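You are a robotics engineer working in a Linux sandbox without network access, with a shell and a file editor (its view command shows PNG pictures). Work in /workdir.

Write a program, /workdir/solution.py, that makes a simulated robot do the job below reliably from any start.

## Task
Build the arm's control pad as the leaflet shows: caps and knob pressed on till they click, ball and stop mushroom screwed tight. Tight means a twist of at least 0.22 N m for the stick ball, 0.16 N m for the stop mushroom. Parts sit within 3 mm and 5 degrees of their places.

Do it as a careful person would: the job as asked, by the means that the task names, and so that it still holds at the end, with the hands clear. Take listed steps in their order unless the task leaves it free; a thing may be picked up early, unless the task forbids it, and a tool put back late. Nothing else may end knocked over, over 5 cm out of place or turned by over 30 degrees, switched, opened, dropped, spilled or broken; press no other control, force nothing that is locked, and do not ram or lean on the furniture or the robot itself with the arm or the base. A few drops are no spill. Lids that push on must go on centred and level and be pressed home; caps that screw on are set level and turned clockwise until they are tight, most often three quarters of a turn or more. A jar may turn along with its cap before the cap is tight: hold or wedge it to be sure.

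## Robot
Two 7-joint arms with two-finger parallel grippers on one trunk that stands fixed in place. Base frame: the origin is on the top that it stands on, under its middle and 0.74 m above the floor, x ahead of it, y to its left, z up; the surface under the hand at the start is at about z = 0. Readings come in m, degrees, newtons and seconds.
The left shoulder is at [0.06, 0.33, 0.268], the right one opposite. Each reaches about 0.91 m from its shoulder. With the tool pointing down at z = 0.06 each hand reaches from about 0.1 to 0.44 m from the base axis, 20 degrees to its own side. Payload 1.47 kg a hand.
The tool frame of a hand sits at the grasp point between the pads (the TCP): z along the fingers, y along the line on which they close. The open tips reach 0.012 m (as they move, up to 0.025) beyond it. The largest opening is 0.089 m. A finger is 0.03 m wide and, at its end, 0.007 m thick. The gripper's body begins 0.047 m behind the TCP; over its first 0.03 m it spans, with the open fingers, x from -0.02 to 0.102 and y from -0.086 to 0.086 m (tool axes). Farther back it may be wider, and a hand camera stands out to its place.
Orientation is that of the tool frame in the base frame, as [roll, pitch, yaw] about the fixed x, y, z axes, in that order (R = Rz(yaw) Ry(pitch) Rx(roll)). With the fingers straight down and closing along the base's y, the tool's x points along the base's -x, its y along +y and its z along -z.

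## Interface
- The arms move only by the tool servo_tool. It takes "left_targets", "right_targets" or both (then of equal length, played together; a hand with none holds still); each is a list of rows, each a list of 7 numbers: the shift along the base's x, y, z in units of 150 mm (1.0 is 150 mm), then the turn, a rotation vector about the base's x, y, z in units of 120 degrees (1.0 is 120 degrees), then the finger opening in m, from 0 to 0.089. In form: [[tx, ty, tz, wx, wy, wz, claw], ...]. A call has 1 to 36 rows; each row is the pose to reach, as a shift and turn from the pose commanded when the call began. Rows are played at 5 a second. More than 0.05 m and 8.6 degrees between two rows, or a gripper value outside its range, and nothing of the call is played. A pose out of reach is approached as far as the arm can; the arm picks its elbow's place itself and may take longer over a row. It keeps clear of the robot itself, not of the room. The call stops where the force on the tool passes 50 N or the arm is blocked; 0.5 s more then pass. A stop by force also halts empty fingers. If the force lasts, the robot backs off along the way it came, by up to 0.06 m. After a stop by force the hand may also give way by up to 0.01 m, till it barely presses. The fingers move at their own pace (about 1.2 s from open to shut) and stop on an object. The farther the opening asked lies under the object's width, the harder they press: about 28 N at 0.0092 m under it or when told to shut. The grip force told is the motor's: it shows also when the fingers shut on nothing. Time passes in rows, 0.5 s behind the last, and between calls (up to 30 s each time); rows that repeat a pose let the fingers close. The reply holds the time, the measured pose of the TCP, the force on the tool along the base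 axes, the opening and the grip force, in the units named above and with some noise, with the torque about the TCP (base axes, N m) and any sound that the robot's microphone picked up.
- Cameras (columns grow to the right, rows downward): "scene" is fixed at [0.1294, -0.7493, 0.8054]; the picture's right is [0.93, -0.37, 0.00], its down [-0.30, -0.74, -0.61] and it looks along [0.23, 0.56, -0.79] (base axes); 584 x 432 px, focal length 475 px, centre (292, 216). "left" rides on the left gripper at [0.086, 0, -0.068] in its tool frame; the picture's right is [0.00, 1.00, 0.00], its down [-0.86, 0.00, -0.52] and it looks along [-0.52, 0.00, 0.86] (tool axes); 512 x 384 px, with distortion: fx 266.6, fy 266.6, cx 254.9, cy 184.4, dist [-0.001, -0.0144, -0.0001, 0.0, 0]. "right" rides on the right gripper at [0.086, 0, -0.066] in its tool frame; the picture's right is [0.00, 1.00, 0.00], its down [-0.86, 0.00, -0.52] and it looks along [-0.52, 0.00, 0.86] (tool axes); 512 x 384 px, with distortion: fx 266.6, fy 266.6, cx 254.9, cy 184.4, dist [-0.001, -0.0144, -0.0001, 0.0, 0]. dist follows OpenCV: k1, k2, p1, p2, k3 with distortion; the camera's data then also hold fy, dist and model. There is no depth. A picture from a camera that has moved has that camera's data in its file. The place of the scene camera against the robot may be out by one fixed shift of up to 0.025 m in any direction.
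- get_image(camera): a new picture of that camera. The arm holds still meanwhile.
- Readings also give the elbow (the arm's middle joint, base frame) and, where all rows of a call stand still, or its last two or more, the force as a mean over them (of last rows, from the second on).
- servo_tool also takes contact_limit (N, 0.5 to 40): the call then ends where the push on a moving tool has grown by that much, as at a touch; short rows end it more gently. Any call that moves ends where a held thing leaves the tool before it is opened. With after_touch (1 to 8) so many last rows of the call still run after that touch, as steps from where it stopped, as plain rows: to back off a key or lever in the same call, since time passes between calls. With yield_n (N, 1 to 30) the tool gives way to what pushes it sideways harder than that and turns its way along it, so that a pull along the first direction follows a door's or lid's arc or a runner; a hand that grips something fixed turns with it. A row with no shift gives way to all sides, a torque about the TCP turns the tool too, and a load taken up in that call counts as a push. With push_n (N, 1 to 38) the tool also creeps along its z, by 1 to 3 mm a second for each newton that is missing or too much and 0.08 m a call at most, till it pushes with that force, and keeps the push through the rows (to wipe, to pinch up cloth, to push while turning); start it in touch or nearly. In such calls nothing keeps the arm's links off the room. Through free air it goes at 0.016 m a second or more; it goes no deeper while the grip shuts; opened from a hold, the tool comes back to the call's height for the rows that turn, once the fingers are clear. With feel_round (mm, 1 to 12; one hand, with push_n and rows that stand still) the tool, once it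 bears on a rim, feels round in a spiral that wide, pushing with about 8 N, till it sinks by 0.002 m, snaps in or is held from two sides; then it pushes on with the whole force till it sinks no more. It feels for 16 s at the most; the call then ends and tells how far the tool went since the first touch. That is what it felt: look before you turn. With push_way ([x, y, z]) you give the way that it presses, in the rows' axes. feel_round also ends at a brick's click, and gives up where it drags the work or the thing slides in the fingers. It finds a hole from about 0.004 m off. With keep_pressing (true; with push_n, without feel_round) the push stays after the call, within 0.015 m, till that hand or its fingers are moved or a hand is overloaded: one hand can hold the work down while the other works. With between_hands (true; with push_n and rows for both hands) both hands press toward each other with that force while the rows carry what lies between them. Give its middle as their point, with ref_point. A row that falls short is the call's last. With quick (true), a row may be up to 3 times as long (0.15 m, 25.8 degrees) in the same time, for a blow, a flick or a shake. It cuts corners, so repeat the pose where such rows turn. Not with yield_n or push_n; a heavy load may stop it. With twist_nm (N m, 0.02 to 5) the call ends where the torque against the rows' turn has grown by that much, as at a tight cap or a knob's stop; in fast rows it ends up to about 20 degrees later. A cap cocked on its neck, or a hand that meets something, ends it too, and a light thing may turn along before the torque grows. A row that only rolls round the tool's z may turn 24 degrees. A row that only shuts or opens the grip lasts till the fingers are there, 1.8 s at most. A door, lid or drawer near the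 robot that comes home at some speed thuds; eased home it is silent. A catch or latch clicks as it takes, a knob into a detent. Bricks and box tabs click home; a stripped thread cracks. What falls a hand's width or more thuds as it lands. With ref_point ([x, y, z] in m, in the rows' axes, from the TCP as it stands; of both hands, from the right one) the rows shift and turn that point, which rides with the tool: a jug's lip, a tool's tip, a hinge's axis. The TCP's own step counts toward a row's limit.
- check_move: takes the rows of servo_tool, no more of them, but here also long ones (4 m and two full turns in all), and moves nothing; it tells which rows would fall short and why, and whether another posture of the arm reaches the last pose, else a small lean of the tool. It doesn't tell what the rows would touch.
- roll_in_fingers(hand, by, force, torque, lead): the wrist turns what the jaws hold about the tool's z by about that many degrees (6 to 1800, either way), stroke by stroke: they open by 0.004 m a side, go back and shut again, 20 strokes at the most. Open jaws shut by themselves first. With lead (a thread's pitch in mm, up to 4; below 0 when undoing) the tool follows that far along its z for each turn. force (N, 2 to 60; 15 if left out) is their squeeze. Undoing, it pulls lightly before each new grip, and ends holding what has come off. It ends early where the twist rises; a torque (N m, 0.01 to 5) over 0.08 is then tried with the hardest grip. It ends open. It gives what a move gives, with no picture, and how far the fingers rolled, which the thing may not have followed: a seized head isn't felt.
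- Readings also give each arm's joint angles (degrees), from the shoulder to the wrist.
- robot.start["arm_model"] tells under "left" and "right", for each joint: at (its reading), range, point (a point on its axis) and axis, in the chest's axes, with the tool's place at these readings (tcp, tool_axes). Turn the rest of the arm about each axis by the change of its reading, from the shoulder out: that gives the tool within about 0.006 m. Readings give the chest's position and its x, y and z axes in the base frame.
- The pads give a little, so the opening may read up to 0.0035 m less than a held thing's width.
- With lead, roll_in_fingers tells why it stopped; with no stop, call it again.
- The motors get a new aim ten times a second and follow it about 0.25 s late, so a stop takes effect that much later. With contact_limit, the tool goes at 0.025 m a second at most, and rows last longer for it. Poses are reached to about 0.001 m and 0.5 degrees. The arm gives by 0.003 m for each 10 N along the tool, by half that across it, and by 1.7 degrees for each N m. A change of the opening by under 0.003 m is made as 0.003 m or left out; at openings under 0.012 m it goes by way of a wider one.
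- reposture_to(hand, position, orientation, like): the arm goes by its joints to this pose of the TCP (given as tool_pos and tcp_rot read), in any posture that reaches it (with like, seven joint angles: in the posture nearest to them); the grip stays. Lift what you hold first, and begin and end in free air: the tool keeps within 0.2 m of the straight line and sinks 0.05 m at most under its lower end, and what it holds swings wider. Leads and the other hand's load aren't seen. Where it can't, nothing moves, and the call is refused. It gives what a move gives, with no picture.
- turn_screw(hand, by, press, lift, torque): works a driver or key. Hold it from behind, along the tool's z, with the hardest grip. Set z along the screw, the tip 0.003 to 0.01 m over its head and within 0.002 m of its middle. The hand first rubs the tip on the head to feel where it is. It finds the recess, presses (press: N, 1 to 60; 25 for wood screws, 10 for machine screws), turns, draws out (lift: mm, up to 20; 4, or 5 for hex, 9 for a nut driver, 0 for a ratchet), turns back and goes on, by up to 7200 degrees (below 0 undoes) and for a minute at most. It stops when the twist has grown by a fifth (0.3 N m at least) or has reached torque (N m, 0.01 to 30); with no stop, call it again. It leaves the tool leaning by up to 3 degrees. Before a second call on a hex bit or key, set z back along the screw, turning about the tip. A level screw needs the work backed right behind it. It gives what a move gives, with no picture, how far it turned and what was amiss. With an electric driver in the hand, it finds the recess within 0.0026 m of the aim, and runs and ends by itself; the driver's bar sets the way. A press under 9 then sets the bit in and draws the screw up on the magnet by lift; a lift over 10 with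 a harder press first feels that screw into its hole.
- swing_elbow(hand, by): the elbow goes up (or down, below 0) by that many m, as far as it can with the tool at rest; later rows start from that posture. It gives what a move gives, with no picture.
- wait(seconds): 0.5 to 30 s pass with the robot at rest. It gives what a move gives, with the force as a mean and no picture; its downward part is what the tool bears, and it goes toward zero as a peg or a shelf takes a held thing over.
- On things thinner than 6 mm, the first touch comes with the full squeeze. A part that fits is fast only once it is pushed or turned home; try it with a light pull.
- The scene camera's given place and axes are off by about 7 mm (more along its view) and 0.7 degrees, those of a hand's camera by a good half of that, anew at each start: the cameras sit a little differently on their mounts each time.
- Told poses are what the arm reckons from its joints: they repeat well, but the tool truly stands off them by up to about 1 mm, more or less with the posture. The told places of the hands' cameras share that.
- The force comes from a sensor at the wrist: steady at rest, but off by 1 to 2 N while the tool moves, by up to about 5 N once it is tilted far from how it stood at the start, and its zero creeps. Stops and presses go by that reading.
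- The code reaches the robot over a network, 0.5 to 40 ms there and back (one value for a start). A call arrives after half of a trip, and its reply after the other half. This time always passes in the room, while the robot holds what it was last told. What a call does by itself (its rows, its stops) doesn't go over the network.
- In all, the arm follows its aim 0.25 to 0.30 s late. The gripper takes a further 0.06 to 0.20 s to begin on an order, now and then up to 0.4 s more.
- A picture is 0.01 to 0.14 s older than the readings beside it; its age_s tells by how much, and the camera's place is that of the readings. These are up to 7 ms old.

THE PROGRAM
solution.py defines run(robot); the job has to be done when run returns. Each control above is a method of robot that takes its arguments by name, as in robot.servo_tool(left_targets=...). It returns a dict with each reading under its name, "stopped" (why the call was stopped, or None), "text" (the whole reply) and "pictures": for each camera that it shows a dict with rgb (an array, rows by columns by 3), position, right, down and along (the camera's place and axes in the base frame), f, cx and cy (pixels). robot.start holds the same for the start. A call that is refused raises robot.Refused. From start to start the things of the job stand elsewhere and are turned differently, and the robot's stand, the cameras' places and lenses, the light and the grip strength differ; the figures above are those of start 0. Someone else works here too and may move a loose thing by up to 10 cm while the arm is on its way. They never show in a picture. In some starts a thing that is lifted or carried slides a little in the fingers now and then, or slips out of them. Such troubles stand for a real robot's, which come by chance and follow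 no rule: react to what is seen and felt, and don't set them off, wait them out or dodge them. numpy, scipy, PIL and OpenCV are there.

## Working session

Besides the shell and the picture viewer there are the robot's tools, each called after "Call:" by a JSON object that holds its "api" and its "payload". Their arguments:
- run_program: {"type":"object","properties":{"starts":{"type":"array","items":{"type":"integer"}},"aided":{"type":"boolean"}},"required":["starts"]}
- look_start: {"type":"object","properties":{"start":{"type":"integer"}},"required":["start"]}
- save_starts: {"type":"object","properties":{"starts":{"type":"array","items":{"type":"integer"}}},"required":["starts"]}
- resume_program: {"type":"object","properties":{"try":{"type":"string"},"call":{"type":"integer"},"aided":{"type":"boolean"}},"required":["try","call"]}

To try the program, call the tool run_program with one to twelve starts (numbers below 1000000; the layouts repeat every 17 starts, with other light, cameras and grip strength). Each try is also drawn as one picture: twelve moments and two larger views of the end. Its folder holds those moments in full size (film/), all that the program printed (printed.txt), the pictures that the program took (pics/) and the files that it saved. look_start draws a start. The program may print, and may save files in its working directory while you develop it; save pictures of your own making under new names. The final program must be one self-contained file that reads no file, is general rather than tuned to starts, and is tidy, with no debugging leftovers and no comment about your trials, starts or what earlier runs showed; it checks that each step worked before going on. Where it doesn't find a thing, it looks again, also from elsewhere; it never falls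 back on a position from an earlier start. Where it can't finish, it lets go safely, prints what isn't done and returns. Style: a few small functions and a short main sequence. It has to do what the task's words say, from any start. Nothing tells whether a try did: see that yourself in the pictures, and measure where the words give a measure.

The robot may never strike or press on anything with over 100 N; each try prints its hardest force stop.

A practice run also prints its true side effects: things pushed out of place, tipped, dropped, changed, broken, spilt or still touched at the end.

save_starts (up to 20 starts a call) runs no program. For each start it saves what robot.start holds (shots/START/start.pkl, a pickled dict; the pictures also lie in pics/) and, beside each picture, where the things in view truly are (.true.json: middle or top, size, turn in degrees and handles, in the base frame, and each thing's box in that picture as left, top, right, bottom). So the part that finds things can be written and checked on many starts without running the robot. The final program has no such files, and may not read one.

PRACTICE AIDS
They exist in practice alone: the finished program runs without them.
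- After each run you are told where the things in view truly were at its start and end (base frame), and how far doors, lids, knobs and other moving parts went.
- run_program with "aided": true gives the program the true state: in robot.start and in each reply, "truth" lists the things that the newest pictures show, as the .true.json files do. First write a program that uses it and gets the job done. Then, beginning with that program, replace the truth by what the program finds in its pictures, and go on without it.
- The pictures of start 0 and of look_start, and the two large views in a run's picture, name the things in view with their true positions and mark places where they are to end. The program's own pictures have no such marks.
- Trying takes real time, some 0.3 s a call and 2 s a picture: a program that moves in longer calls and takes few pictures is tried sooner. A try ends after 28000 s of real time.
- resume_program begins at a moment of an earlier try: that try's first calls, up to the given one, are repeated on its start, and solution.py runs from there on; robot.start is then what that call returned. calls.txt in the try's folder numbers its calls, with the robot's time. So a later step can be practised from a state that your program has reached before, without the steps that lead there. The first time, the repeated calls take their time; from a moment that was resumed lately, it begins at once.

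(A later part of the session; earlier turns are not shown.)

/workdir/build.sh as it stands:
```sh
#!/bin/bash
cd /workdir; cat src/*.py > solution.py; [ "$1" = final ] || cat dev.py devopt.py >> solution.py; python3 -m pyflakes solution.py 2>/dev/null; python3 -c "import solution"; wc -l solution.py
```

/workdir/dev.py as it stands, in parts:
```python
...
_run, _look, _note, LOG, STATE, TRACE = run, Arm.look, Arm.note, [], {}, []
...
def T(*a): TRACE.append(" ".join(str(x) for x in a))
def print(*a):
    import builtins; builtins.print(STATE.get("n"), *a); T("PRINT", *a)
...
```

```bash
cd /workdir; cat src/d_arm.py src/e_room.py src/f_parts.py
```

```text
# ---------------------------------------------------------------- moving an arm

class Pose(namedtuple("Pose", "radius azimuth height roll lean")):
    """A tool pose as seen from the arm's base. At roll 0 the camera looks outward. At lean 0 the fingers
    point down; above 0 they point the way that the camera looks."""

    def cartesian(self, base, back=0.0):
        """The tool's point and axes, drawn back along the fingers by so much."""
        axes = Rotation.from_euler("ZY", [self.azimuth + self.roll, 180 - self.lean], degrees=True).as_matrix()
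        return np.r_[base + self.radius * unit(self.azimuth), self.height] - back * axes[:, 2], axes


def tip_reach(gap):
    """How far the fingertips stand out beyond the TCP at this opening."""
    return np.interp(gap, [0, 15, 30, 40, 48, 56, 70, 89], [24.5, 25.4, 25.2, 24.5, 23.5, 22.2, 18.9, 12.3])


class Arm:
    """One arm. It keeps the pose last commanded (aim, aim_axes) and the last readings."""

    def __init__(self, robot, side):
        self.robot, self.side, self.base = robot, side, BASES[side]
        self.wrist_sense = np.sign(robot.start["arm_model"][side]["axis"][6][2])
        self.note(robot.start)
        self.sync()
        self.opening, self.held = WIDE, None
        first = View(robot.start["pictures"][side])
        self.mount = np.r_[(first.origin - self.at) @ first.axes, 0, 0, 0]

    def note(self, reply):
        def reading(name):
            return np.array(reply[f"{self.side}_{name}"], float)

        self.at = reading("tool_pos") * 1000
        self.axes = Rotation.from_euler("xyz", reading("tcp_rot"), degrees=True).as_matrix()
        self.force, self.torque = reading("wrist_force"), reading("ft_torque")
        self.gap, self.squeeze = reading("finger_gap") * 1000, reading("finger_force")
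        self.wrist = reading("joint angles")[6]
        self.stopped, self.text = reply["stopped"], reply["text"]

    def sync(self):
        """Counts further moves from where the tool reads."""
        self.aim, self.aim_axes = self.at, self.axes

    def pose_at(self, point, roll, lean=0.0):
        outward = point[:2] - self.base
        return Pose(np.linalg.norm(outward), bearing(outward), point[2], roll, lean)

    def pose(self):
        roll = bearing(self.aim_axes[:, 1]) - 90 - bearing(self.aim[:2] - self.base)
        by_wrist = 180 + self.wrist_sense * self.wrist
        lean = bearing(-self.aim_axes[2, ::-2])
        return self.pose_at(self.aim, by_wrist + (roll - by_wrist + 180) % 360 - 180, lean)

    def rows(self, path):
        rows, last = [], np.zeros(3)
        for point, axes in path:
            turn = Rotation.from_matrix(axes @ self.aim_axes.T).as_rotvec(degrees=True)
            if np.linalg.norm(turn - last) > 180:
                turn *= 1 - 360 / max(np.linalg.norm(turn), 1)
            rows.append([*(point - self.aim) / 150, *turn / 120, self.opening / 1000])
            last = turn
        return {f"{self.side}_targets": rows}

    def reaches(self, path):
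        some = path[::-1][::-(-len(path) // 36)][::-1]
        return "every row is in reach" in self.robot.check_move(**self.rows(some))["text"]

    def play(self, path, **options):
        """Plays (point, axes) rows. Tells whether the tool got to the last of them."""
        path = path if options else path + path[-1:]
        for first in range(0, len(path), 36):
            rows = path[first:first + 36]
            self.note(self.robot.servo_tool(**self.rows(rows), **options))
            self.aim, self.aim_axes = np.array(rows[-1][0], float), rows[-1][1]
            if self.held and self.gap < self.held.gap - 5:
                self.sync()
                raise Trouble(f"the {self.held.kind.name} is no longer in the fingers")
            turned = Rotation.from_matrix(self.axes @ self.aim_axes.T).magnitude() > 0.05
            if self.stopped or turned or "push_n" in options or np.linalg.norm(self.at - self.aim) > 12:
                self.sync()
                return False
        return True

    def line(self, point, axes=None, step=45.0):
        turn = Rotation.from_matrix((self.aim_axes if axes is None else axes) @ self.aim_axes.T).as_rotvec()
        count = int(max(np.linalg.norm(point - self.aim) / step, np.degrees(np.linalg.norm(turn)) / 8)) + 1
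        return [(self.aim + (point - self.aim) * share, Rotation.from_rotvec(turn * share).as_matrix() @ self.aim_axes)
                for share in np.arange(1, count + 1) / count]

    def move(self, point, axes=None, step=45.0, **options):
        return self.play(self.line(point, axes, step), **options)

    def shift(self, way, step=45.0, **options):
        return self.move(self.aim + way, step=step, **options)

    def hold(self, rows=1, **options):
        return self.play([(self.aim, self.aim_axes)] * rows, **options)

    def grip(self, opening):
        self.opening = float(np.clip(opening, 0, WIDE))
        self.hold()

    def sweep(self, *poses):
        """Rows round the arm's base from the present pose through the given ones."""
        path, last = [], np.array(self.pose())
        for pose in map(np.array, poses):
            radius, azimuth, height, roll, lean = change = pose - last
            shift = np.linalg.norm([radius, height, np.radians(azimuth) * max(last[0], pose[0])])
            count = int(max(shift / 45, np.hypot(max(abs(azimuth + roll), abs(roll)), lean) / 8)) + 1
            path += [Pose(*(last + change * k / count)).cartesian(self.base) for k in range(1, count + 1)]
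            last = pose
        return path

    def look(self):
        self.sync()
        picture = self.robot.get_image(camera=self.side)["pictures"][self.side]
        return View(picture, self.at, self.axes, self.gap).mounted(self.mount)


# ---------------------------------------------------------------- keeping clear

def finger_points(opening):
    """Corners of both fingers, in the tool's axes."""
    corners = ((0, 0), (0, 7), (18, 11), (32, 11), (45, 17), (58, 28), (70, 42), (70, 0))
    return np.array([(x, side * (opening / 2 + out), tip_reach(opening) - back)
                     for x in (-15, 0, 15) for side in (-1, 1) for back, out in corners])


@lru_cache(None)
def hand_points(opening):
    """Points on the outside of the fingers, the gripper and its camera, in the tool's axes."""
    camera = [(x, y, z) for x in (60, 80, 102) for y in (-24, 0, 24) for z in (-47, -90)]
    body = [(*unit(angle) * radii, z) for angle in range(0, 360, 20)
            for z, radii in ((-47, (20, 50)), (-77, (38, 80)), (-120, (70, 60)), (-200, (70, 50)))]
    return np.vstack([finger_points(opening), camera, body])


def swept(path, opening):
    return np.vstack([point + hand_points(opening) @ axes.T for point, axes in path])


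def distance(points, pillars):
    """The least distance of the points from upright cylinders."""
    x, y, radius, height = np.transpose(pillars)
    return np.maximum(np.hypot(points[:, :1] - x, points[:, 1:2] - y) - radius, points[:, 2:] - height).min()


class Bench:
    """What is known of the table: where the console stands and where the loose parts lie."""

    def __init__(self, frame):
        self.frame, self.parts, self.unseen, self.blocked = frame, [], [], []

    def spots(self, room):
        """Points on the table round the console, nearest first, that have this much room."""
        points = self.frame.to_base(grid((480, 330), 30.0).reshape(-1, 3))
        free = [point for point in points if min(self.clearance(point), distance(point[None], ROBOT_PILLARS)) >= room]
        return sorted(free, key=lambda point: np.linalg.norm(point[:2] - self.frame[:2]))

    def doubt(self, place):
        """Marks the table round a place as the next to be looked at."""
        near = [spot for spot in self.spots(15) if np.linalg.norm(spot[:2] - place) < 130]
        self.unseen = sorted(near, key=lambda spot: np.linalg.norm(spot[:2] - place)) + self.unseen

    def forget(self, part):
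        self.parts = [other for other in self.parts if np.linalg.norm(other.place - part.place) > 12]

    def pillars(self, but=None):
        """Upright things as x, y, radius and height."""
        posts = [(*self.frame.to_base([*place, 0])[:2], *POST_ROOM.get(name, (17, 66))) for name, place in POSTS.items()]
        loose = [(*part.place, part.kind.radius, part.kind.height) for part in self.parts
                 if but is None or np.linalg.norm(part.place - but) > 12]
        return posts + loose

    def clearance(self, points, but=None):
        """How far the points stay from all that stands on the table, and from the walls."""
        points = np.reshape(points, (-1, 3))
        u, v, z = self.frame.from_base(points).T
        console = np.max([abs(u) - HALF[0], abs(v) - HALF[1], z - TOP], axis=0)
        leaflet = np.max([abs(u) - 240, 0.59 * z - 0.81 * (v - 185), z - 270], axis=0)
        return min(console.min(), leaflet.min(), distance(points, self.pillars(but)), 410 - v.max())

    def room(self, path, opening, but=None):
        return self.clearance(swept(path, opening), but)


def route(arm, bench, goal, *further):
    """Rows to the goal that keep clear of the room and of the robot itself, or None.
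    The further poses have to be in reach from there."""
    start = arm.pose()
    for height, tucked in product((TRAVEL, 230, 320), (False, True)):
        first, last = (pose._replace(height=max(pose.height, height)) for pose in (start, goal))
        between = [pose._replace(radius=195, roll=180, lean=0) for pose in (first, last) if tucked]
        path = arm.sweep(first, *between, last, goal)
        least = min(12, bench.room(path[:1], arm.opening) - 1, bench.room(path[-1:], arm.opening) - 1)
        if bench.room(path, arm.opening) >= least and arm.reaches(arm.sweep(first, *between, last, goal, *further)):
            return path
    return None


def travel(arm, bench, goal, *further):
    """Goes to the goal if there is a way, and tells whether there is."""
    path = route(arm, bench, goal, *further)
    if path and not arm.play(path):
        raise Trouble(f"the {arm.side} arm was stopped on its way ({arm.stopped})")
    return bool(path)


def park(arm, bench):
    """Takes the hand high up, out of the other arm's way."""
    goal = Pose(330, -40 * np.sign(arm.base[1]), 800, 180, -90)
    if arm.at[2] < 700 and not (travel(arm, bench, goal._replace(radius=380, height=400, lean=0)) and arm.play(arm.sweep(goal))):
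        raise Trouble(f"the {arm.side} arm cannot make way")


# ---------------------------------------------------------------- seeing parts

Part = namedtuple("Part", "kind place score")
AROUND = unit(np.arange(0, 360, 2.0)).T
WAYS = AROUND[::3]
WARM = [KNOB.colour, COLLAR.colour, CAPS["DROP"].colour]
PALE_TOPS = {SLEEVE: ((3.5, 6.3, 7, 9), (-1, 1, 1, 0)), CAPS["HOME"]: ((12.5, 15.5), (1, 0))}


def tint(rgb):
    """Red against green, green against blue, and some brightness. Its differences don't depend on the light."""
    return np.log(np.asarray(rgb, np.float32) + 12) @ np.float32([[1, 0, 0.12], [-1, 1, 0.12], [0, -1, 0.12]])


def cover(view, *bodies):
    """A mask of the pixels taken up by convex bodies, each given by points."""
    mask = np.zeros(view.rgb.shape[:2], np.float32)
    for points in bodies:
        pixels = view.project(points[(points - view.origin) @ view.axes[:, 2] > 15])
        if len(pixels):
            cv2.fillConvexPoly(mask, cv2.convexHull(np.round(pixels).astype(np.int32)), 1)
    return cv2.dilate(mask, np.ones((5, 5)))


def own_fingers(view):
    points = finger_points(view.gap)
    return cover(view, *(view.tool + points[points[:, 1] * side > 0] @ view.tool_axes.T for side in (-1, 1)))


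def circle(radius, height):
    return np.c_[radius * AROUND, np.full(len(AROUND), height)]


def outline(view, kind, foot, axes):
    """Points of a part, in its own axes, that lie on its outline, and the ways out of the part there, in pixels."""
    def extremes(points):
        pixels = view.project(foot + points @ axes.T)
        best = (pixels @ WAYS.T).argmax(0)
        return points[best], pixels[best]

    points, normals = [extremes(np.vstack([circle(*corner) for corner in kind.profile]))[0]], [WAYS]
    if kind.bore:
        ends = [extremes(circle(*corner)) for corner in kind.bore]
        for (rim, pixels), (_, other) in (ends, ends[::-1]):
            shown = (pixels @ WAYS.T <= (other * WAYS).sum(1)).all(1)
            points.append(rim[shown])
            normals.append(-WAYS[shown])
    return np.vstack(points), np.vstack(normals)


def edges(view, pixels, normals, reach):
    """Steps along each normal, and how sharply the colour changes at each of them."""
    steps = np.arange(-reach - 2, reach + 2.1, 0.5)
    strip = view.sample(pixels[:, None] + steps[:, None] * normals[:, None])
    return steps[4:-4], np.linalg.norm(gaussian_filter1d(strip, 1.5, axis=1, order=1), axis=-1)[:, 4:-4]


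def fit_part(view, kind, foot, axes, hidden, slack, spread):
    """Fits a part's outline to the picture, starting up to slack pixels off. Spread tells how freely it may
    shift along its own axes and tip about its y. Gives its foot, its axes and the share of the outline found."""
    def posed(x):
        return foot + axes @ x[:3], axes @ Rotation.from_euler("y", x[3], degrees=True).as_matrix()

    def drawn_at(x):
        moved, turned = posed(x)
        return view.project(moved + points @ turned.T)

    def errors(x):
        off = ((drawn_at(x) - pixels) * normals).sum(1) + x[4] - offsets
        return np.r_[off * weights, x / [*spread, 0.25] * 0.4]

    x, fit = np.zeros(5), None
    for reach in (slack, 2, 2):
        points, normals = outline(view, kind, *posed(x))
        pixels = drawn_at(x)
        shown = view.inside(pixels, 3) & (view.sample(pixels[None], hidden)[0] < 0.5)
        if shown.mean() < 0.25:
            return foot, axes, 0.0
        points, normals, pixels = points[shown], normals[shown], pixels[shown]
        steps, sharp = edges(view, pixels, normals, reach)
        rows = np.arange(len(pixels))
        if fit is None:
            shifts = grid((reach, reach), 0.5)[..., :2].reshape(-1, 2)
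            shifts = shifts[np.linalg.norm(shifts, axis=1) <= reach]
            shift = shifts[np.sqrt(sharp)[rows, np.round(2 * (shifts @ normals.T + reach)).astype(int)].sum(1).argmax()]
            offsets, weights = normals @ shift, np.ones(len(pixels))
        else:
            best = sharp[:, 1:-1].argmax(1) + 1
            before, peak, after = (sharp[rows, best + k] for k in (-1, 0, 1))
            offsets = steps[best] + np.clip((before - after) / np.minimum(4 * (before - 2 * peak + after), -1e-6), -0.5, 0.5)
            weights = np.minimum(peak / (np.median(peak) + 1e-6), 1)
        fit = least_squares(errors, x, loss="soft_l1", f_scale=0.25, xtol=1e-3)
        x = fit.x
    return *posed(x), np.mean((np.abs(fit.fun[:-5]) < 0.6 * weights) & (peak > 2))


def hidden_table(view, frame):
    """A mask of what hides the table: the fingers, the robot's feet, the console with its posts, and the leaflet."""
    console = [frame.to_base(grid(HALF, 20.0).reshape(-1, 3) + [0, 0, z]) for z in (0, TOP)]
    leaflet = [frame.to_base([u, 200 + 0.73 * z, z]) for u in range(-230, 231, 20) for z in range(0, 266, 15)]
    pillars = [np.vstack([circle(radius, z) for z in np.linspace(TOP, height, 5)]) + [x, y, 0]
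               for x, y, radius, height in Bench(frame).pillars() + ROBOT_PILLARS if height > TOP]
    beyond = 1 - cover(view, frame.to_base(grid((560, 360), 20.0).reshape(-1, 3)))
    return np.max([beyond, own_fingers(view), cover(view, np.vstack(console), np.array(leaflet), *pillars)], axis=0)


def sort_colours(view, table):
    """For each pixel the nearest of the parts' colours, judged against the table round it."""
    plain = np.where(table[..., None], view.rgb, np.median(view.rgb[table], axis=0)).astype(np.uint8)
    light = cv2.resize(cv2.medianBlur(plain[::4, ::4].copy(), 31), plain.shape[1::-1])
    seen = tint(cv2.GaussianBlur(view.rgb, (0, 0), 0.7) * WOOD / (light + 1.0))
    shades = tint([np.multiply(colour, shade) + glare for colour in COLOURS for shade, glare in looks(colour)])
    return ((shades ** 2).sum(1) - 2 * seen @ shades.T).argmin(-1) // 4


def looks(colour):
    """How much of a colour, and how much white with it, may be seen in shade and in glare."""
    if colour == WOOD:
        return (0.62, 0), (0.8, 0), (1, 0), (1.2, 0)
    return ((0.8, 0), (0.9, 0), (1, 0), (1.2, 0)) if min(colour) > 100 else ((0.55, 0), (1, 0), (1.15, -10), (1, 40))


def on_plane(view, pixel, height):
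    """The point on the table under where a pixel's ray crosses this height."""
    bent = np.reshape((pixel - view.centre) / view.focal, (1, 1, 2))
    ray = view.axes @ [*cv2.undistortPoints(bent, np.eye(3), np.array(view.dist, float)).ravel(), 1]
    return (view.origin + ray * (height - view.origin[2]) / min(ray[2], -1e-3)) * [1, 1, 0]


def coloured_patches(view, kind, mask):
    """Where parts of this kind would stand to make the patches of a mask."""
    for contour in cv2.findContours(np.uint8(mask), cv2.RETR_EXTERNAL, cv2.CHAIN_APPROX_SIMPLE)[0]:
        patch = cv2.moments(cv2.convexHull(contour))
        if patch["m00"] > 60:
            foot = on_plane(view, np.array([patch["m10"], patch["m01"]]) / patch["m00"], kind.height / 2)
            rim = view.project(foot + outline(view, kind, foot, np.eye(3))[0][:len(WAYS)])
            if 0.5 < patch["m00"] / (cv2.contourArea(np.float32(rim)) + 1) < 1.7:
                yield foot


def pale_tops(view):
    """Where the white cap and the sleeve may stand, each with a score. Their sides look like the table, so only their tops tell."""
    points = grid((320, 320), 1.0) + [*view.origin[:2], 20.5]
    pixels, found = view.project(points), {}
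    pale = view.sample(pixels) @ np.float32([-0.3, 0.3, 1])
    for kind, (radii, shades) in PALE_TOPS.items():
        pattern = np.float32(np.interp(np.linalg.norm(grid([radii[-1] + 2] * 2, 1.0), axis=-1), radii, shades))
        score, strength = (cv2.matchTemplate(np.pad(pale, len(pattern) // 2), pattern, method)
                           for method in (cv2.TM_CCOEFF_NORMED, cv2.TM_CCOEFF))
        peaks = (score == cv2.dilate(score, np.ones((17, 17)))) & (score > 0.55) & (strength > 8 * pattern.std() * pattern.size)
        found[kind] = list(zip(points[peaks] * [1, 1, 0], score[peaks]))
    return found


def see_kind(view, kind, colours, tops, hidden):
    """The parts of one kind in a view, each with a score."""
    mask = np.isin(colours, [COLOURS.index(colour) for colour in (WARM if kind.colour in WARM else [kind.colour])])
    spots = tops[kind] if kind in tops else ((foot, 0) for foot in coloured_patches(view, kind, mask > hidden))
    for foot, score in spots:
        scale = view.focal[0] / np.linalg.norm(foot - view.origin)
        if scale < 0.55 or not in_sight(view, kind, foot, hidden):
            continue
        foot, _, share = fit_part(view, kind, foot, np.eye(3), hidden, round(scale) + 1 if score else round(3 * scale) + 1, (20, 20, 0.01, 0.01))
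        points, normals = outline(view, kind, foot, np.eye(3))
        inner, outer = (view.sample((view.project(foot + points) + off * scale * normals)[None], np.float32(mask)) for off in (-2, 4))
        top = view.sample(view.project(foot + circle(0.75 * kind.radius, kind.height - 2))[None], np.float32(colours == COLOURS.index(kind.colour)))
        if kind is SLEEVE:
            yield Part(kind, foot[:2], score)
        elif top.mean() > (0.8 if score else 0.15):
            yield Part(kind, foot[:2], np.sqrt(share * (score or np.mean(inner * (1 - outer)))))


def in_sight(view, kind, foot, hidden):
    pixels = view.project(foot + circle(kind.radius, kind.height))
    return view.inside(pixels, 3).all() and view.sample(pixels[None], hidden).mean() < 0.1


def see_parts(view, bench):
    """The parts that stand on the table in this view. The bench remembers them, and where the view has looked."""
    hidden = hidden_table(view, bench.frame)
    if hidden.mean() > 0.97:
        return []
    colours, tops = sort_colours(view, hidden < 0.5), pale_tops(view)
    seen = distinct(part for kind in KINDS for part in see_kind(view, kind, colours, tops, hidden)
                    if part.score > 0.5 and distance(np.array([[*part.place, -50]]), ROBOT_PILLARS) > 8)
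    bench.parts = distinct([part._replace(score=part.score * 200 / np.linalg.norm([*part.place, 0] - view.origin)) for part in seen]
                           + [part._replace(score=0.9 * part.score) for part in bench.parts])
    bench.unseen = [spot for spot in bench.unseen
                    if np.linalg.norm(spot - view.origin) > 380 or not in_sight(view, MUSHROOM, spot, hidden)]
    return seen


def distinct(parts):
    """The best of the parts that would overlap."""
    kept = []
    for part in sorted(parts, key=lambda part: -part.score * (0.6 if part.kind is SLEEVE else 1)):
        if all(np.linalg.norm(part.place - other.place) > 0.9 * (part.kind.radius + other.kind.radius) for other in kept):
            kept.append(part)
    return kept
```

```bash
cd /workdir; cat src/g_find.py src/h_pick.py src/i_place.py src/z_main.py; cat dev.py devopt.py tr.sh
```

```text
# ---------------------------------------------------------------- finding the console

def viewing(arm, target, height, roll):
    """The pose at this height and roll in which the camera has the target before the fingers."""
    heading = bearing(target[:2] - arm.base) + roll
    point = np.r_[target[:2] + unit(heading) * (86 - 0.4 * (height + 68 - target[2])), height]
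    return arm.pose_at(point, roll)


def find_console(robot, arms):
    """The arm nearer to the console, the other arm, and the bench with the console's rough place."""
    for roll in (180, 110, 250):
        for guess in guess_consoles(View(robot.get_image(camera="scene")["pictures"]["scene"])):
            bench = Bench(guess)
            arm, helper = sorted(arms, key=lambda arm: np.linalg.norm(arm.base - guess[:2]))
            with suppress(Trouble):
                park(helper, bench)
                if travel(arm, bench, viewing(arm, guess.to_base([0, 0, TOP]), 260, roll)):
                    bench.frame = locate_console(arm.look(), guess, least=3)
                    if bench.frame:
                        return arm, helper, bench
    raise Trouble("the console is not in sight")


def calibrate(arm, bench):
    """Looks at the console from all round to learn how the hand's camera really sits."""
    views = []
    for roll, heights in zip((45, 135, 225, 315), cycle([(220, 130), (130, 220)])):
        for height in heights:
            if travel(arm, bench, viewing(arm, bench.frame.to_base([0, -15, TOP]), height, roll)):
                views.append(arm.look())
    bench.frame, arm.mount = fit_mount(views, bench.frame, arm.mount)
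    bench.unseen = bench.spots(15)
    for view in views:
        see_parts(view.mounted(arm.mount), bench)


def search(arms, bench, kind):
    """A part of this kind that was seen, looking where no picture has shown the table yet if there is none."""
    for arm, other in (arms, arms[::-1]) * 2:
        tried = []
        while not (parts := [part for part in bench.parts if part.kind is kind]):
            spots = [spot for spot in bench.unseen if np.linalg.norm(spot[:2] - arm.base) < 700
                     and all(np.linalg.norm(spot - done) > 80 for done in tried)]
            if not spots:
                break
            tried.append(spots[0])
            park(other, bench)
            arm.opening = WIDE
            goals = (viewing(arm, spots[0], 220, roll) for roll in (180, 100, 260))
            if any(travel(arm, bench, goal._replace(radius=np.clip(goal.radius, 195, 620))) for goal in goals):
                see_parts(arm.look(), bench)
        if parts:
            return parts[0]
        if arm is arms[1]:
            bench.unseen = bench.spots(15)
    raise Trouble(f"no {kind.name} is in sight")


# ---------------------------------------------------------------- taking a part

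Grip = namedtuple("Grip", "roll lean shift spare")
Held = namedtuple("Held", "kind grip foot axes gap")


def grip_pose(arm, kind, place, grip, rise=0.0):
    """The pose in which the fingers have a standing part between them, or so much higher along the fingers."""
    heading = unit(bearing(place - arm.base) + grip.roll)
    cos, sin = unit(grip.lean)
    back = tip_reach(kind.width) + rise / cos
    point = np.r_[place - heading * (back * sin + grip.shift), max(kind.tips, 2 + 15 * abs(sin)) + back * cos]
    return arm.pose_at(point, grip.roll + (bearing(place - arm.base) - bearing(point[:2] - arm.base) + 180) % 360 - 180, grip.lean)


def hover_pose(arm, kind, place, grip):
    return grip_pose(arm, kind, place, grip, TRAVEL - grip_pose(arm, kind, place, grip).height)


def grip_room(arm, bench, kind, place, grip):
    path = [grip_pose(arm, kind, place, grip, rise).cartesian(arm.base) for rise in (0, 15, 40)]
    points = np.vstack([swept(path, kind.width + spare) for spare in (0, grip.spare)])
    return min(bench.clearance(points, place), distance(points, ROBOT_PILLARS))


def grips(arm, bench, part):
    """Ways to take a part, the best first. Close to the arm's base or to something tall the fingers have to lean."""
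    def in_reach(grip):
        wrist, _ = grip_pose(arm, part.kind, part.place, grip).cartesian(arm.base, back=240)
        return 175 < np.linalg.norm(wrist[:2] - arm.base) < 700 and not any(
            np.linalg.norm(place - part.place) < 10 and np.allclose(failed[:3], grip[:3], atol=4) for place, failed in bench.blocked)

    for lean, shift in ((0, 0), (10, 0), (15, 0), (20, 0), (20, 7), (25, 7)):
        options = {Grip(roll, lean * way, shift * way, spare) for roll in range(30, 331, 10) for way in (1, -1) for spare in (22, 16, 10)}
        rooms = {grip: grip_room(arm, bench, part.kind, part.place, grip) for grip in options if in_reach(grip)}
        merits = {grip: min(room, 20) + 0.6 * grip.spare - 0.03 * abs(grip.roll - 180) for grip, room in rooms.items() if room > 1.5}
        given = []
        for grip in sorted(merits, key=merits.get, reverse=True):
            if len(given) < 3 and all(abs(grip.roll - roll) > 45 for roll in given):
                given.append(grip.roll)
                yield grip


def hover(arm, bench, part):
    """Goes over a part with open fingers. Gives the grip that it is ready for, or None if the arm has none."""
    for grip in grips(arm, bench, part):
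        arm.opening = part.kind.width + grip.spare
        if travel(arm, bench, hover_pose(arm, part.kind, part.place, grip), grip_pose(arm, part.kind, part.place, grip)):
            return grip
    return None


def seen_again(arm, bench, part, grip):
    """The part as the camera shows it now, provided that the grip still suits it."""
    view = arm.look()
    bench.forget(part)
    there = [seen for seen in see_parts(view, bench) if np.linalg.norm(seen.place - part.place) < 10]
    if not there:
        foot, _, share = fit_part(view, part.kind, np.r_[part.place, 0], np.eye(3), own_fingers(view), 6, (5, 5, 0.01, 0.01))
        there = [part._replace(place=foot[:2])] * bool(share > 0.6)
        bench.parts += there
    if not there or there[0].kind is not part.kind:
        bench.doubt(part.place)
        raise Trouble(f"the {part.kind.name} is not where it was seen")
    if grip_room(arm, bench, part.kind, there[0].place, grip) < 1:
        raise Trouble(f"something is in the way beside the {part.kind.name}")
    return there[0]


def take(arm, bench, part, grip):
    """Grips the part from the hovering pose, notes how it sits in the fingers, and lifts it."""
    kind = part.kind
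    for rise, care in ((36, {}), (0, {"step": 4, "contact_limit": 5})):
        part = seen_again(arm, bench, part, grip)
        if not arm.move(*grip_pose(arm, kind, part.place, grip, rise).cartesian(arm.base), **care):
            bench.blocked.append((part.place, grip))
            raise Trouble(f"the fingers did not get down beside the {kind.name}")
    arm.grip(kind.width - 15)
    view = arm.look()
    foot, _, share = fit_part(view, kind, np.r_[part.place, 0], np.eye(3), own_fingers(view), 8, (5, 5, 0.01, 0.01))
    if abs(arm.gap - kind.width) > 3.5 or share < 0.2:
        arm.grip(kind.width + grip.spare)
        raise Trouble(f"the fingers did not shut on the {kind.name}")
    bench.forget(part)
    arm.held = Held(kind, grip, (foot - arm.at) @ arm.axes, arm.axes.T, arm.gap)
    lift(arm)


def lift(arm):
    """Draws the hand back along its fingers, up to the height at which it travels."""
    if arm.aim[2] < TRAVEL - 5 and not arm.shift(arm.aim_axes[:, 2] * (TRAVEL - arm.aim[2]) / arm.aim_axes[2, 2]):
        raise Trouble(f"the {arm.side} hand was stopped on its way up ({arm.stopped})")


def let_go(arm, spare):
    kind, arm.held = arm.held.kind, None
    arm.grip(kind.width + spare)


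def set_down(arm, bench, near):
    """Stands the held part on a free spot in easy reach of the arm whose base is given."""
    kind, grip = arm.held[:2]
    spots = [spot[:2] for spot in bench.spots(75) if all(220 < np.linalg.norm(spot[:2] - base) < 620 for base in (near, arm.base))
             and bench.frame.from_base(spot)[1] > -240]
    for spot in sorted(spots, key=lambda spot: np.linalg.norm(spot - arm.at[:2]) + np.linalg.norm(spot - bench.frame[:2]))[:40:3]:
        pose = grip_pose(arm, kind, spot, grip)
        if grip_room(arm, bench, kind, spot, grip) > 15 and travel(arm, bench, hover_pose(arm, kind, spot, grip), pose):
            arm.move(*grip_pose(arm, kind, spot, grip, 15).cartesian(arm.base))
            arm.shift(-20 * UP, step=1.0, contact_limit=2.5)
            bench.parts.append(Part(kind, spot, 0.5))
            let_go(arm, 16)
            return lift(arm)
    raise Trouble(f"there is no free spot for the {kind.name}")


def take_any(arms, bench, parts):
    """Takes the first of the parts for which one of the arms has a grip. Gives that arm."""
    for part, (arm, other) in product(parts, (arms, arms[::-1])):
        park(other, bench)
        if grip := hover(arm, bench, part):
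            take(arm, bench, part, grip)
            return arm
    bench.forget(parts[0])
    bench.doubt(parts[0].place)
    raise Trouble(f"the {parts[0].kind.name} is out of reach")


def fetch(arms, bench, kind):
    """Takes a part of this kind with the first arm's fingers straight down. If need be, the part
    is first brought to a better spot, or its neighbours are."""
    for _ in range(4):
        part = search(arms, bench, kind)
        crowd = [other for other in bench.parts if 12 < np.linalg.norm(other.place - part.place) < 80]
        arm = take_any(arms, bench, [part, *crowd])
        if arm is arms[0] and arm.held.kind is kind and arm.held.grip.lean == 0:
            return
        set_down(arm, bench, arms[0].base)
    raise Trouble(f"the {kind.name} cannot be taken from straight above")


# ---------------------------------------------------------------- fitting a part

def post_point(bench, post, height):
    return bench.frame.to_base([*POSTS[post], height])


def foot_of(arm):
    return arm.at + arm.axes @ arm.held.foot


def go_over(arm, bench, post):
    """Carries the part over its post, with the camera toward the labels, and finds the console anew."""
    for _ in range(3):
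        point = post_point(bench, post, TRAVEL)
        heading = bench.frame.yaw + (0 if POSTS[post][0] >= 0 else 180)
        rolls = [(heading + turn - bearing(point[:2] - arm.base)) % 360 for turn in (0, 180)]
        goals = [arm.pose_at(point, roll) for roll in rolls if 20 < roll < 340]
        if not any(travel(arm, bench, goal, goal._replace(height=62)) for goal in goals):
            break
        view = arm.look()
        bench.frame = locate_console(view, bench.frame) or bench.frame
        if np.linalg.norm(post_point(bench, post, TRAVEL) - point) < 10:
            return view
    raise Trouble(f"the hand does not get over the {post} post")


def check_hold(arm, view):
    kind, _, foot, axes, gap = arm.held
    due = view.tool + view.tool_axes @ foot
    foot, _, share = fit_part(view, kind, due, view.tool_axes @ axes, own_fingers(view), 8, (5, 5, 0.01, 0.01))
    least, most = (0.2, 3.0) if kind is SLEEVE else (0.55, 0.9)
    if abs(arm.gap - gap) > 1.5 or share < least or np.linalg.norm(foot - due) > most:
        raise Trouble(f"the {kind.name} has moved in the fingers")
    if kind is not SLEEVE:
        arm.held = arm.held._replace(foot=(foot - view.tool) @ view.tool_axes)


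def ease_down(arm, height, rest):
    """Lowers the part's underside to this height with a few newtons, giving way to what pushes it sideways."""
    for _ in range(14):
        if foot_of(arm)[2] < height:
            return True
        push = arm.force - rest
        arm.shift([*0.2 * push[:2], np.clip((push[2] - 5) / 2.4, -1.5, 0.5)])
    return False


def slip_on(arm, bench, post):
    """Lowers the part onto its post till it rests there."""
    kind = arm.held.kind
    for rise in (9, 4, 1.2):
        arm.shift(post_point(bench, post, kind.rim + rise) - foot_of(arm))
    rest = arm.force
    if ease_down(arm, kind.rim - 3, rest):
        if (left := foot_of(arm)[2] - kind.seat) > 4:
            arm.shift((2 - left) * UP, step=1.0, contact_limit=4)
        if ease_down(arm, kind.seat + 1, rest):
            return
    raise Trouble(f"the {kind.name} does not go onto the {post} post")


def clicks(arm, force):
    arm.hold(8, push_n=force)
    heard = "snap" in arm.text or "click" in arm.text
    arm.shift(force / 2.4 * UP)
    arm.sync()
    return heard


def press(arm):
    """Pushes the part home till it clicks: in the grip, and if that is too little, with the shut fingertips."""
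    kind = arm.held.kind
    heard = clicks(arm, 12)
    let_go(arm, 10)
    if not heard:
        arm.move(np.r_[arm.aim[:2], kind.seat + kind.height + tip_reach(0) + 4])
        arm.grip(0)
        arm.shift(-10 * UP, step=1.0, contact_limit=3)
        heard = any(clicks(arm, force) for force in (20, 25, 30))
    return heard


def screw(arm):
    """Turns the part down its thread and tightens it. Tells whether it then bears the twist asked for."""
    kind, (pitch, tight) = arm.held.kind, THREADS[arm.held.kind]
    arm.held = None
    for _ in range(4):
        arm.note(arm.robot.roll_in_fingers(hand=arm.side, by=1800, force=15, torque=0.12, lead=pitch))
        arm.sync()
        arm.opening = kind.width + 12
        if "twist" in (arm.stopped or "") and twist(arm, kind, 1.45 * tight) > 1.1 * tight:
            return True
    return False


def twist(arm, kind, enough):
    """Turns on in small steps with the hardest grip. Gives the twist that the wrist felt at least twice."""
    arm.play(arm.sweep(arm.pose()._replace(roll=200, lean=0)))
    rest, felt = arm.torque[2], [0, 0]
    arm.grip(kind.width - 15)
    while len(felt) < 20 and sorted(felt)[-2] < enough:
        arm.move(arm.aim, turn_z(-4) @ arm.aim_axes, twist_nm=5)
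        felt.append(arm.torque[2] - rest)
    arm.grip(kind.width + 12)
    return sorted(felt)[-2]


def check_seat(arm, bench, kind, post):
    view = arm.look()
    bench.frame = locate_console(view, bench.frame) or bench.frame
    due = post_point(bench, post, kind.home)
    foot, _, share = fit_part(view, kind, due, np.eye(3), own_fingers(view), 6, (5, 5, 0.01, 0.01))
    return share > 0.4 and np.linalg.norm(foot - due) < 1.5


def mount_part(arm, bench, post):
    kind = arm.held.kind
    check_hold(arm, go_over(arm, bench, post))
    slip_on(arm, bench, post)
    if kind in THREADS:
        screw(arm)
    elif kind is KNOB or kind in CAPS.values():
        press(arm)
    else:
        let_go(arm, 10)
    lift(arm)
    check_seat(arm, bench, kind, post)


# ---------------------------------------------------------------- the job

def recover(arm, bench, near):
    """Lifts the hand clear and stands what it still holds on the table."""
    arm.sync()
    if arm.held and arm.gap < arm.held.gap - 5:
        arm.held = None
        bench.doubt(arm.at[:2])
    lift(arm)
    if arm.held:
        set_down(arm, bench, near)


def do_step(arms, bench, kind, post):
    for _ in range(10):
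        try:
            for arm in arms:
                recover(arm, bench, arms[0].base)
            fetch(arms, bench, kind)
            return mount_part(arms[0], bench, post)
        except Trouble as trouble:
            print(f"{kind.name} for {post}: {trouble}")
    raise Trouble(f"the {kind.name} is not on the {post} post")


def run(robot):
    *arms, bench = find_console(robot, [Arm(robot, side) for side in BASES])
    calibrate(arms[0], bench)
    for kind, post in STEPS:
        do_step(arms, bench, kind, post)
    print("The control pad is built.")


# ======== dev wrapper
import pickle as _pk, traceback as _tb, time as _time
np.set_printoptions(suppress=True, precision=2, linewidth=170)
_run, _look, _note, LOG, STATE, TRACE = run, Arm.look, Arm.note, [], {}, []
TIMES = {}
def _stack(skip=2):
    return "/".join([f.name for f in _tb.extract_stack()[:-skip] if f.name not in ("run", "<module>", "g", "play", "move", "<genexpr>", "do_step", "_lk", "_fp", "_ds", "main", "_run_code", "_run_module_as_main", "mount_part", "slip_on", "hold", "shift", "travel", "route", "reaches")][-3:])
def T(*a): TRACE.append(" ".join(str(x) for x in a))
def print(*a):
    import builtins; builtins.print(STATE.get("n"), *a); T("PRINT", *a)
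class _Spy:
    def __init__(s, robot): s.r = robot; s.n = 0
    def __getattr__(s, k):
        f = getattr(s.r, k)
        if k in ("start", "Refused"): return f
        def g(**kw):
            t0 = _time.time(); r = f(**kw); TIMES[k] = TIMES.get(k, 0) + np.array([1, _time.time() - t0]); s.n += 1; STATE["last"] = r; STATE["n"] = s.n
            if k == "check_move":
                if "every row is in reach" not in r["text"]: T(s.n, "?", _stack(1), r["text"].split("(", 1)[-1][:50])
            elif k != "get_image":
                side = kw.get("hand") or ("left" if "left_targets" in kw else "right"); a = STATE.get(side); b = STATE.get("bench")
                R = Rotation.from_euler("xyz", r[side + "_tcp_rot"], degrees=True).as_matrix(); p = np.array(r[side + "_tool_pos"]) * 1000
                if a and a.held: p = p + R @ a.held.foot
                if b and b.frame: p = b.frame.from_base(p)
                heard = [x for x in r["text"].split("\n") if "heard" in x or "leant" in x or "left the" in x]
                T(s.n, f"{r['time_s']:.0f}", side[0], _stack(1), "F" if a and a.held else "T", p.round(1), "f", (np.array(r[side + "_wrist_force"]) @ R * [1, 1, -1]).round(1), "tz", round(r[side + "_ft_torque"][2], 2),
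                  "g", round(r[side + "_finger_gap"] * 1000, 1), "tilt", round(np.degrees(np.arccos(min(1, -R[2, 2]))), 1), *[f"{x[:7]}={y}" for x, y in kw.items() if "targets" not in x], (r["stopped"] or "").replace(side + " hand", "").replace("the force on the tool changed", "touch").replace("stopped in ", "")[:70], *heard,
                  r["text"].split("\n")[0][:300] if k == "roll_in_fingers" else "")
                if any(w in r["text"] for w in ("leant", "thud", "crack", "left the tool")): print(">", heard[:1], "at", p.round())
            return r
        return g
def _lk(self):
    v = _look(self); r = STATE["last"]
    p = dict(r["pictures"][self.side]); p["rgb"] = cv2.imencode(".png", p["rgb"])[1]
    LOG.append(dict(picture=p, tool=v.tool, tool_axes=v.tool_axes, gap=v.gap, truth=r.get("truth"), side=self.side, call=STATE["n"], tag=_stack(),
                    extra=dict(frame=tuple(STATE["bench"].frame or ()), step=STATE.get("step"), held=self.held and (self.held.kind.name, self.held.foot, self.held.axes))))
    T(STATE["n"], "LOOK", len(LOG) - 1, LOG[-1]["tag"])
    return v
Arm.look = _lk
_binit, _ainit, _fit, _step = Bench.__init__, Arm.__init__, fit_part, do_step
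def _bi(self, *a):
    _binit(self, *a)
    if "find_console" in _stack(1): STATE["bench"] = self
def _ai(self, *a): _ainit(self, *a); STATE[self.side] = self
def _fp(view, kind, foot, *a):
    out = _fit(view, kind, foot, *a)
    if "see_kind" not in _stack(1): T("   FIT", _stack(1), kind.name, "shift(tool)", ((out[0] - foot) @ view.tool_axes).round(2), "in tool", ((out[0] - view.tool) @ view.tool_axes).round(2), "tilt", round(np.degrees(np.arccos(min(1, out[1][2, 2]))), 1), "share", round(out[2], 2))
    return out
def _ds(arms, bench, kind, post):
    STATE["step"] = (kind.name, post); T("==== STEP", kind.name, post, np.array(bench.frame)); return _step(arms, bench, kind, post)
Bench.__init__, Arm.__init__, fit_part, do_step = _bi, _ai, _fp, _ds
def run(robot):
    t0 = _time.time()
    try: _run(_Spy(robot))
    except Exception: print(_tb.format_exc()[-300:])
    _pk.dump(dict(views=LOG, frame=tuple(STATE["bench"].frame or ()), mounts={s: STATE[s].mount for s in BASES if s in STATE}), open("log.pkl", "wb"))
    open("trace.txt", "w").write("\n".join(TRACE) + "\n")
    print({k: v.round().tolist() for k, v in TIMES.items()}, "cpu", round(_time.process_time()), "pictures", len(LOG), "real", round(_time.time() - t0), "sim", round(STATE["last"].get("time_s", 0)))

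#!/bin/bash
grep -E "${2:-STEP|PRINT|FIT|press|screw|tighten|ease}" /workdir/runs/$1/trace.txt | sed 's/contact=/c/; s/tilt /t/' | cut -c1-${3:-150}
```

```bash
cd /workdir; cat >> dev.py <<'EOF'
def _watch(name):
    f = globals()[name]
    def g(*a):
        r = f(*a)
        T("   RESULT", name, r)
        if not r: print("!!", name, "failed", STATE.get("step"))
        return r
    globals()[name] = g
for _n in ("press", "screw", "check_seat"): _watch(_n)
EOF
./build.sh; nproc; (for i in $(seq 1 60); do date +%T; top -b -n1 | sed -n 3,12p; sleep 20; done > tmp/top.log 2>&1 &)
```

```text
1111 solution.py
2
```

Call:
{"api": "run_program", "payload": {"starts": [0,2]}}

```text
start 0: the program ran to its end; ended at 995 s after 615 calls; force stops 0; side effects: none; picture: runs/032_start0/film.png
truly, at the start (base frame, m): pad console middle [0.352, -0.195, 0.04], turned -87.0 degrees; button ring middle [0.253, -0.518, 0.006], turned 93.0 degrees; button ring middle [0.171, -0.308, 0.006], turned -104.0 degrees; button ring middle [0.5, -0.157, 0.006], turned 84.0 degrees; button ring middle [0.479, -0.086, 0.006], turned -145.0 degrees; dust disc middle [0.507, 0.049, 0.006], turned 91.0 degrees; stick sleeve middle [0.211, -0.049, 0.011], turned 83.0 degrees; stop collar middle [0.427, -0.411, 0.006], turned -138.0 degrees; button cap middle [0.233, 0.052, 0.01], turned 47.0 degrees; button cap middle [0.17, -0.468, 0.01], turned -93.0 degrees; button cap middle [0.227, -0.259, 0.01], turned -99.0 degrees; button cap middle [0.485, -0.309, 0.01], turned 145.0 degrees; button cap middle [0.311, 0.167, 0.01], turned -78.0 degrees; stick ball middle [0.456, -0.498, 0.016], turned -130.0 degrees; stop mushroom middle [0.254, -0.422, 0.014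], turned -144.0 degrees; speed knob middle [0.469, -0.012, 0.01], turned -110.0 degrees
truly, at the end (base frame, m): pad console middle [0.352, -0.195, 0.04], turned -87.0 degrees; button ring middle [0.322, -0.297, 0.042], turned -131.0 degrees; button ring middle [0.319, -0.247, 0.042], turned -22.0 degrees; button ring middle [0.316, -0.197, 0.042], turned 61.0 degrees; button ring middle [0.377, -0.243, 0.042], turned 6.0 degrees; button ring middle [0.374, -0.194, 0.042], turned 147.0 degrees; dust disc middle [0.326, -0.112, 0.042], turned -176.0 degrees; stick sleeve middle [0.325, -0.112, 0.059], turned -48.0 degrees; stop collar middle [0.394, -0.305, 0.042], turned -22.0 degrees; button cap middle [0.316, -0.197, 0.055], turned 76.0 degrees; button cap middle [0.319, -0.247, 0.055], turned 51.0 degrees; button cap middle [0.321, -0.297, 0.055], turned -28.0 degrees; button cap middle [0.374, -0.194, 0.055], turned 33.0 degrees; button cap middle [0.377, -0.244, 0.055], turned -48.0 degrees; stick ball middle [0.325, -0.112, 0.085], turned 140.0 degrees; stop mushroom middle [0.394, -0.305, 0.063], turned -23.0 degrees
139 ring for DROP: the fingers did not get down beside the ring
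146 ring for DROP: the fingers did not get down beside the ring
174 ring for DROP: the ring has moved in the fingers
214 ring for TURN: the ring has moved in the fingers
247 white cap for HOME: the white cap is not where it was seen
582 !! check_seat failed ('sleeve', 'MOVE')
615 The control pad is built.
615 {'get_image': [128.0, 161.0], 'check_move': [112.0, 109.0], 'servo_tool': [372.0, 1140.0], 'roll_in_fingers': [3.0, 371.0]} cpu 163 pictures 125 real 1939 sim 0

start 2: the program ran to its end; ended at 2942 s after 1806 calls; force stops 0; side effects: none; picture: runs/032_start2/film.png
truly, at the start (base frame, m): pad console middle [0.36, -0.25, 0.04], turned -90.0 degrees; button ring middle [0.465, -0.499, 0.006], turned 49.0 degrees; button ring middle [0.489, 0.042, 0.006], turned -97.0 degrees; button ring middle [0.185, 0.036, 0.006], turned 126.0 degrees; button ring middle [0.251, -0.431, 0.006], turned -6.0 degrees; button ring middle [0.51, -0.288, 0.006], turned -35.0 degrees; dust disc middle [0.307, -0.012, 0.006], turned 176.0 degrees; stick sleeve middle [0.199, -0.239, 0.011], turned -47.0 degrees; stop collar middle [0.38, -0.535, 0.006], turned -121.0 degrees; button cap middle [0.226, -0.159, 0.01], turned 65.0 degrees; button cap middle [0.348, -0.458, 0.01], turned 79.0 degrees; button cap middle [0.089, -0.049, 0.01], turned -178.0 degrees; button cap middle [0.196, -0.372, 0.01], turned -175.0 degrees; button cap middle [0.25, 0.067, 0.01], turned 82.0 degrees; stick ball middle [0.217, -0.315, 0.016], turned 50.0 degrees; stop mushroom middle [0.507, -0.38, 0.014], turned -75.0 degrees
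truly, at the end (base frame, m): pad console middle [0.36, -0.25, 0.04], turned -90.0 degrees; button ring middle [0.382, -0.3, 0.042], turned 163.0 degrees; button ring middle [0.324, -0.25, 0.042], turned -47.0 degrees; button ring middle [0.324, -0.299, 0.042], turned 144.0 degrees; button ring middle [0.382, -0.25, 0.042], turned 72.0 degrees; button ring middle [0.555, -0.222, 0.006], turned -25.0 degrees; stick sleeve middle [0.199, -0.239, 0.011], turned -47.0 degrees; stop collar middle [0.38, -0.535, 0.006], turned -121.0 degrees; button cap middle [0.226, -0.159, 0.01], turned 65.0 degrees; button cap middle [0.348, -0.458, 0.01], turned 79.0 degrees; button cap middle [0.196, -0.372, 0.01], turned -175.0 degrees; button cap middle [0.25, 0.067, 0.01], turned 82.0 degrees; stick ball middle [0.217, -0.315, 0.016], turned 50.0 degrees; stop mushroom middle [0.507, -0.38, 0.014], turned -75.0 degrees; speed knob middle [0.449, -0.009, 0.01], turned -108.0 degrees
36 ring for HOME: the ring is not where it was seen
118 ring for DROP: the fingers did not shut on the ring
122 ring for DROP: something is in the way beside the ring
143 ring for DROP: the ring is out of reach
221 ring for TURN: the ring is not where it was seen
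317 ring for TURN: the fingers did not shut on the ring
324 ring for TURN: the ring is not where it was seen
494 ring for TURN: no ring is in sight
705 ring for TURN: no ring is in sight
926 ring for TURN: no ring is in sight
1146 ring for TURN: no ring is in sight
1366 ring for TURN: no ring is in sight
1586 ring for TURN: no ring is in sight
1806 ring for TURN: no ring is in sight
1806 post)
                                                                                                      ~~~~~^^^^^^^^^^^^^^^^^^^^^^^^^
  File "solution.py", line 1033, in do_step
    raise Trouble(f"the {kind.name} is not on the {post} post")
<run_path>.Trouble: the ring is not on the TURN post

1806 {'get_image': [433.0, 503.0], 'check_move': [779.0, 1247.0], 'servo_tool': [594.0, 2529.0]} cpu 624 pictures 432 real 4894 sim 0
```

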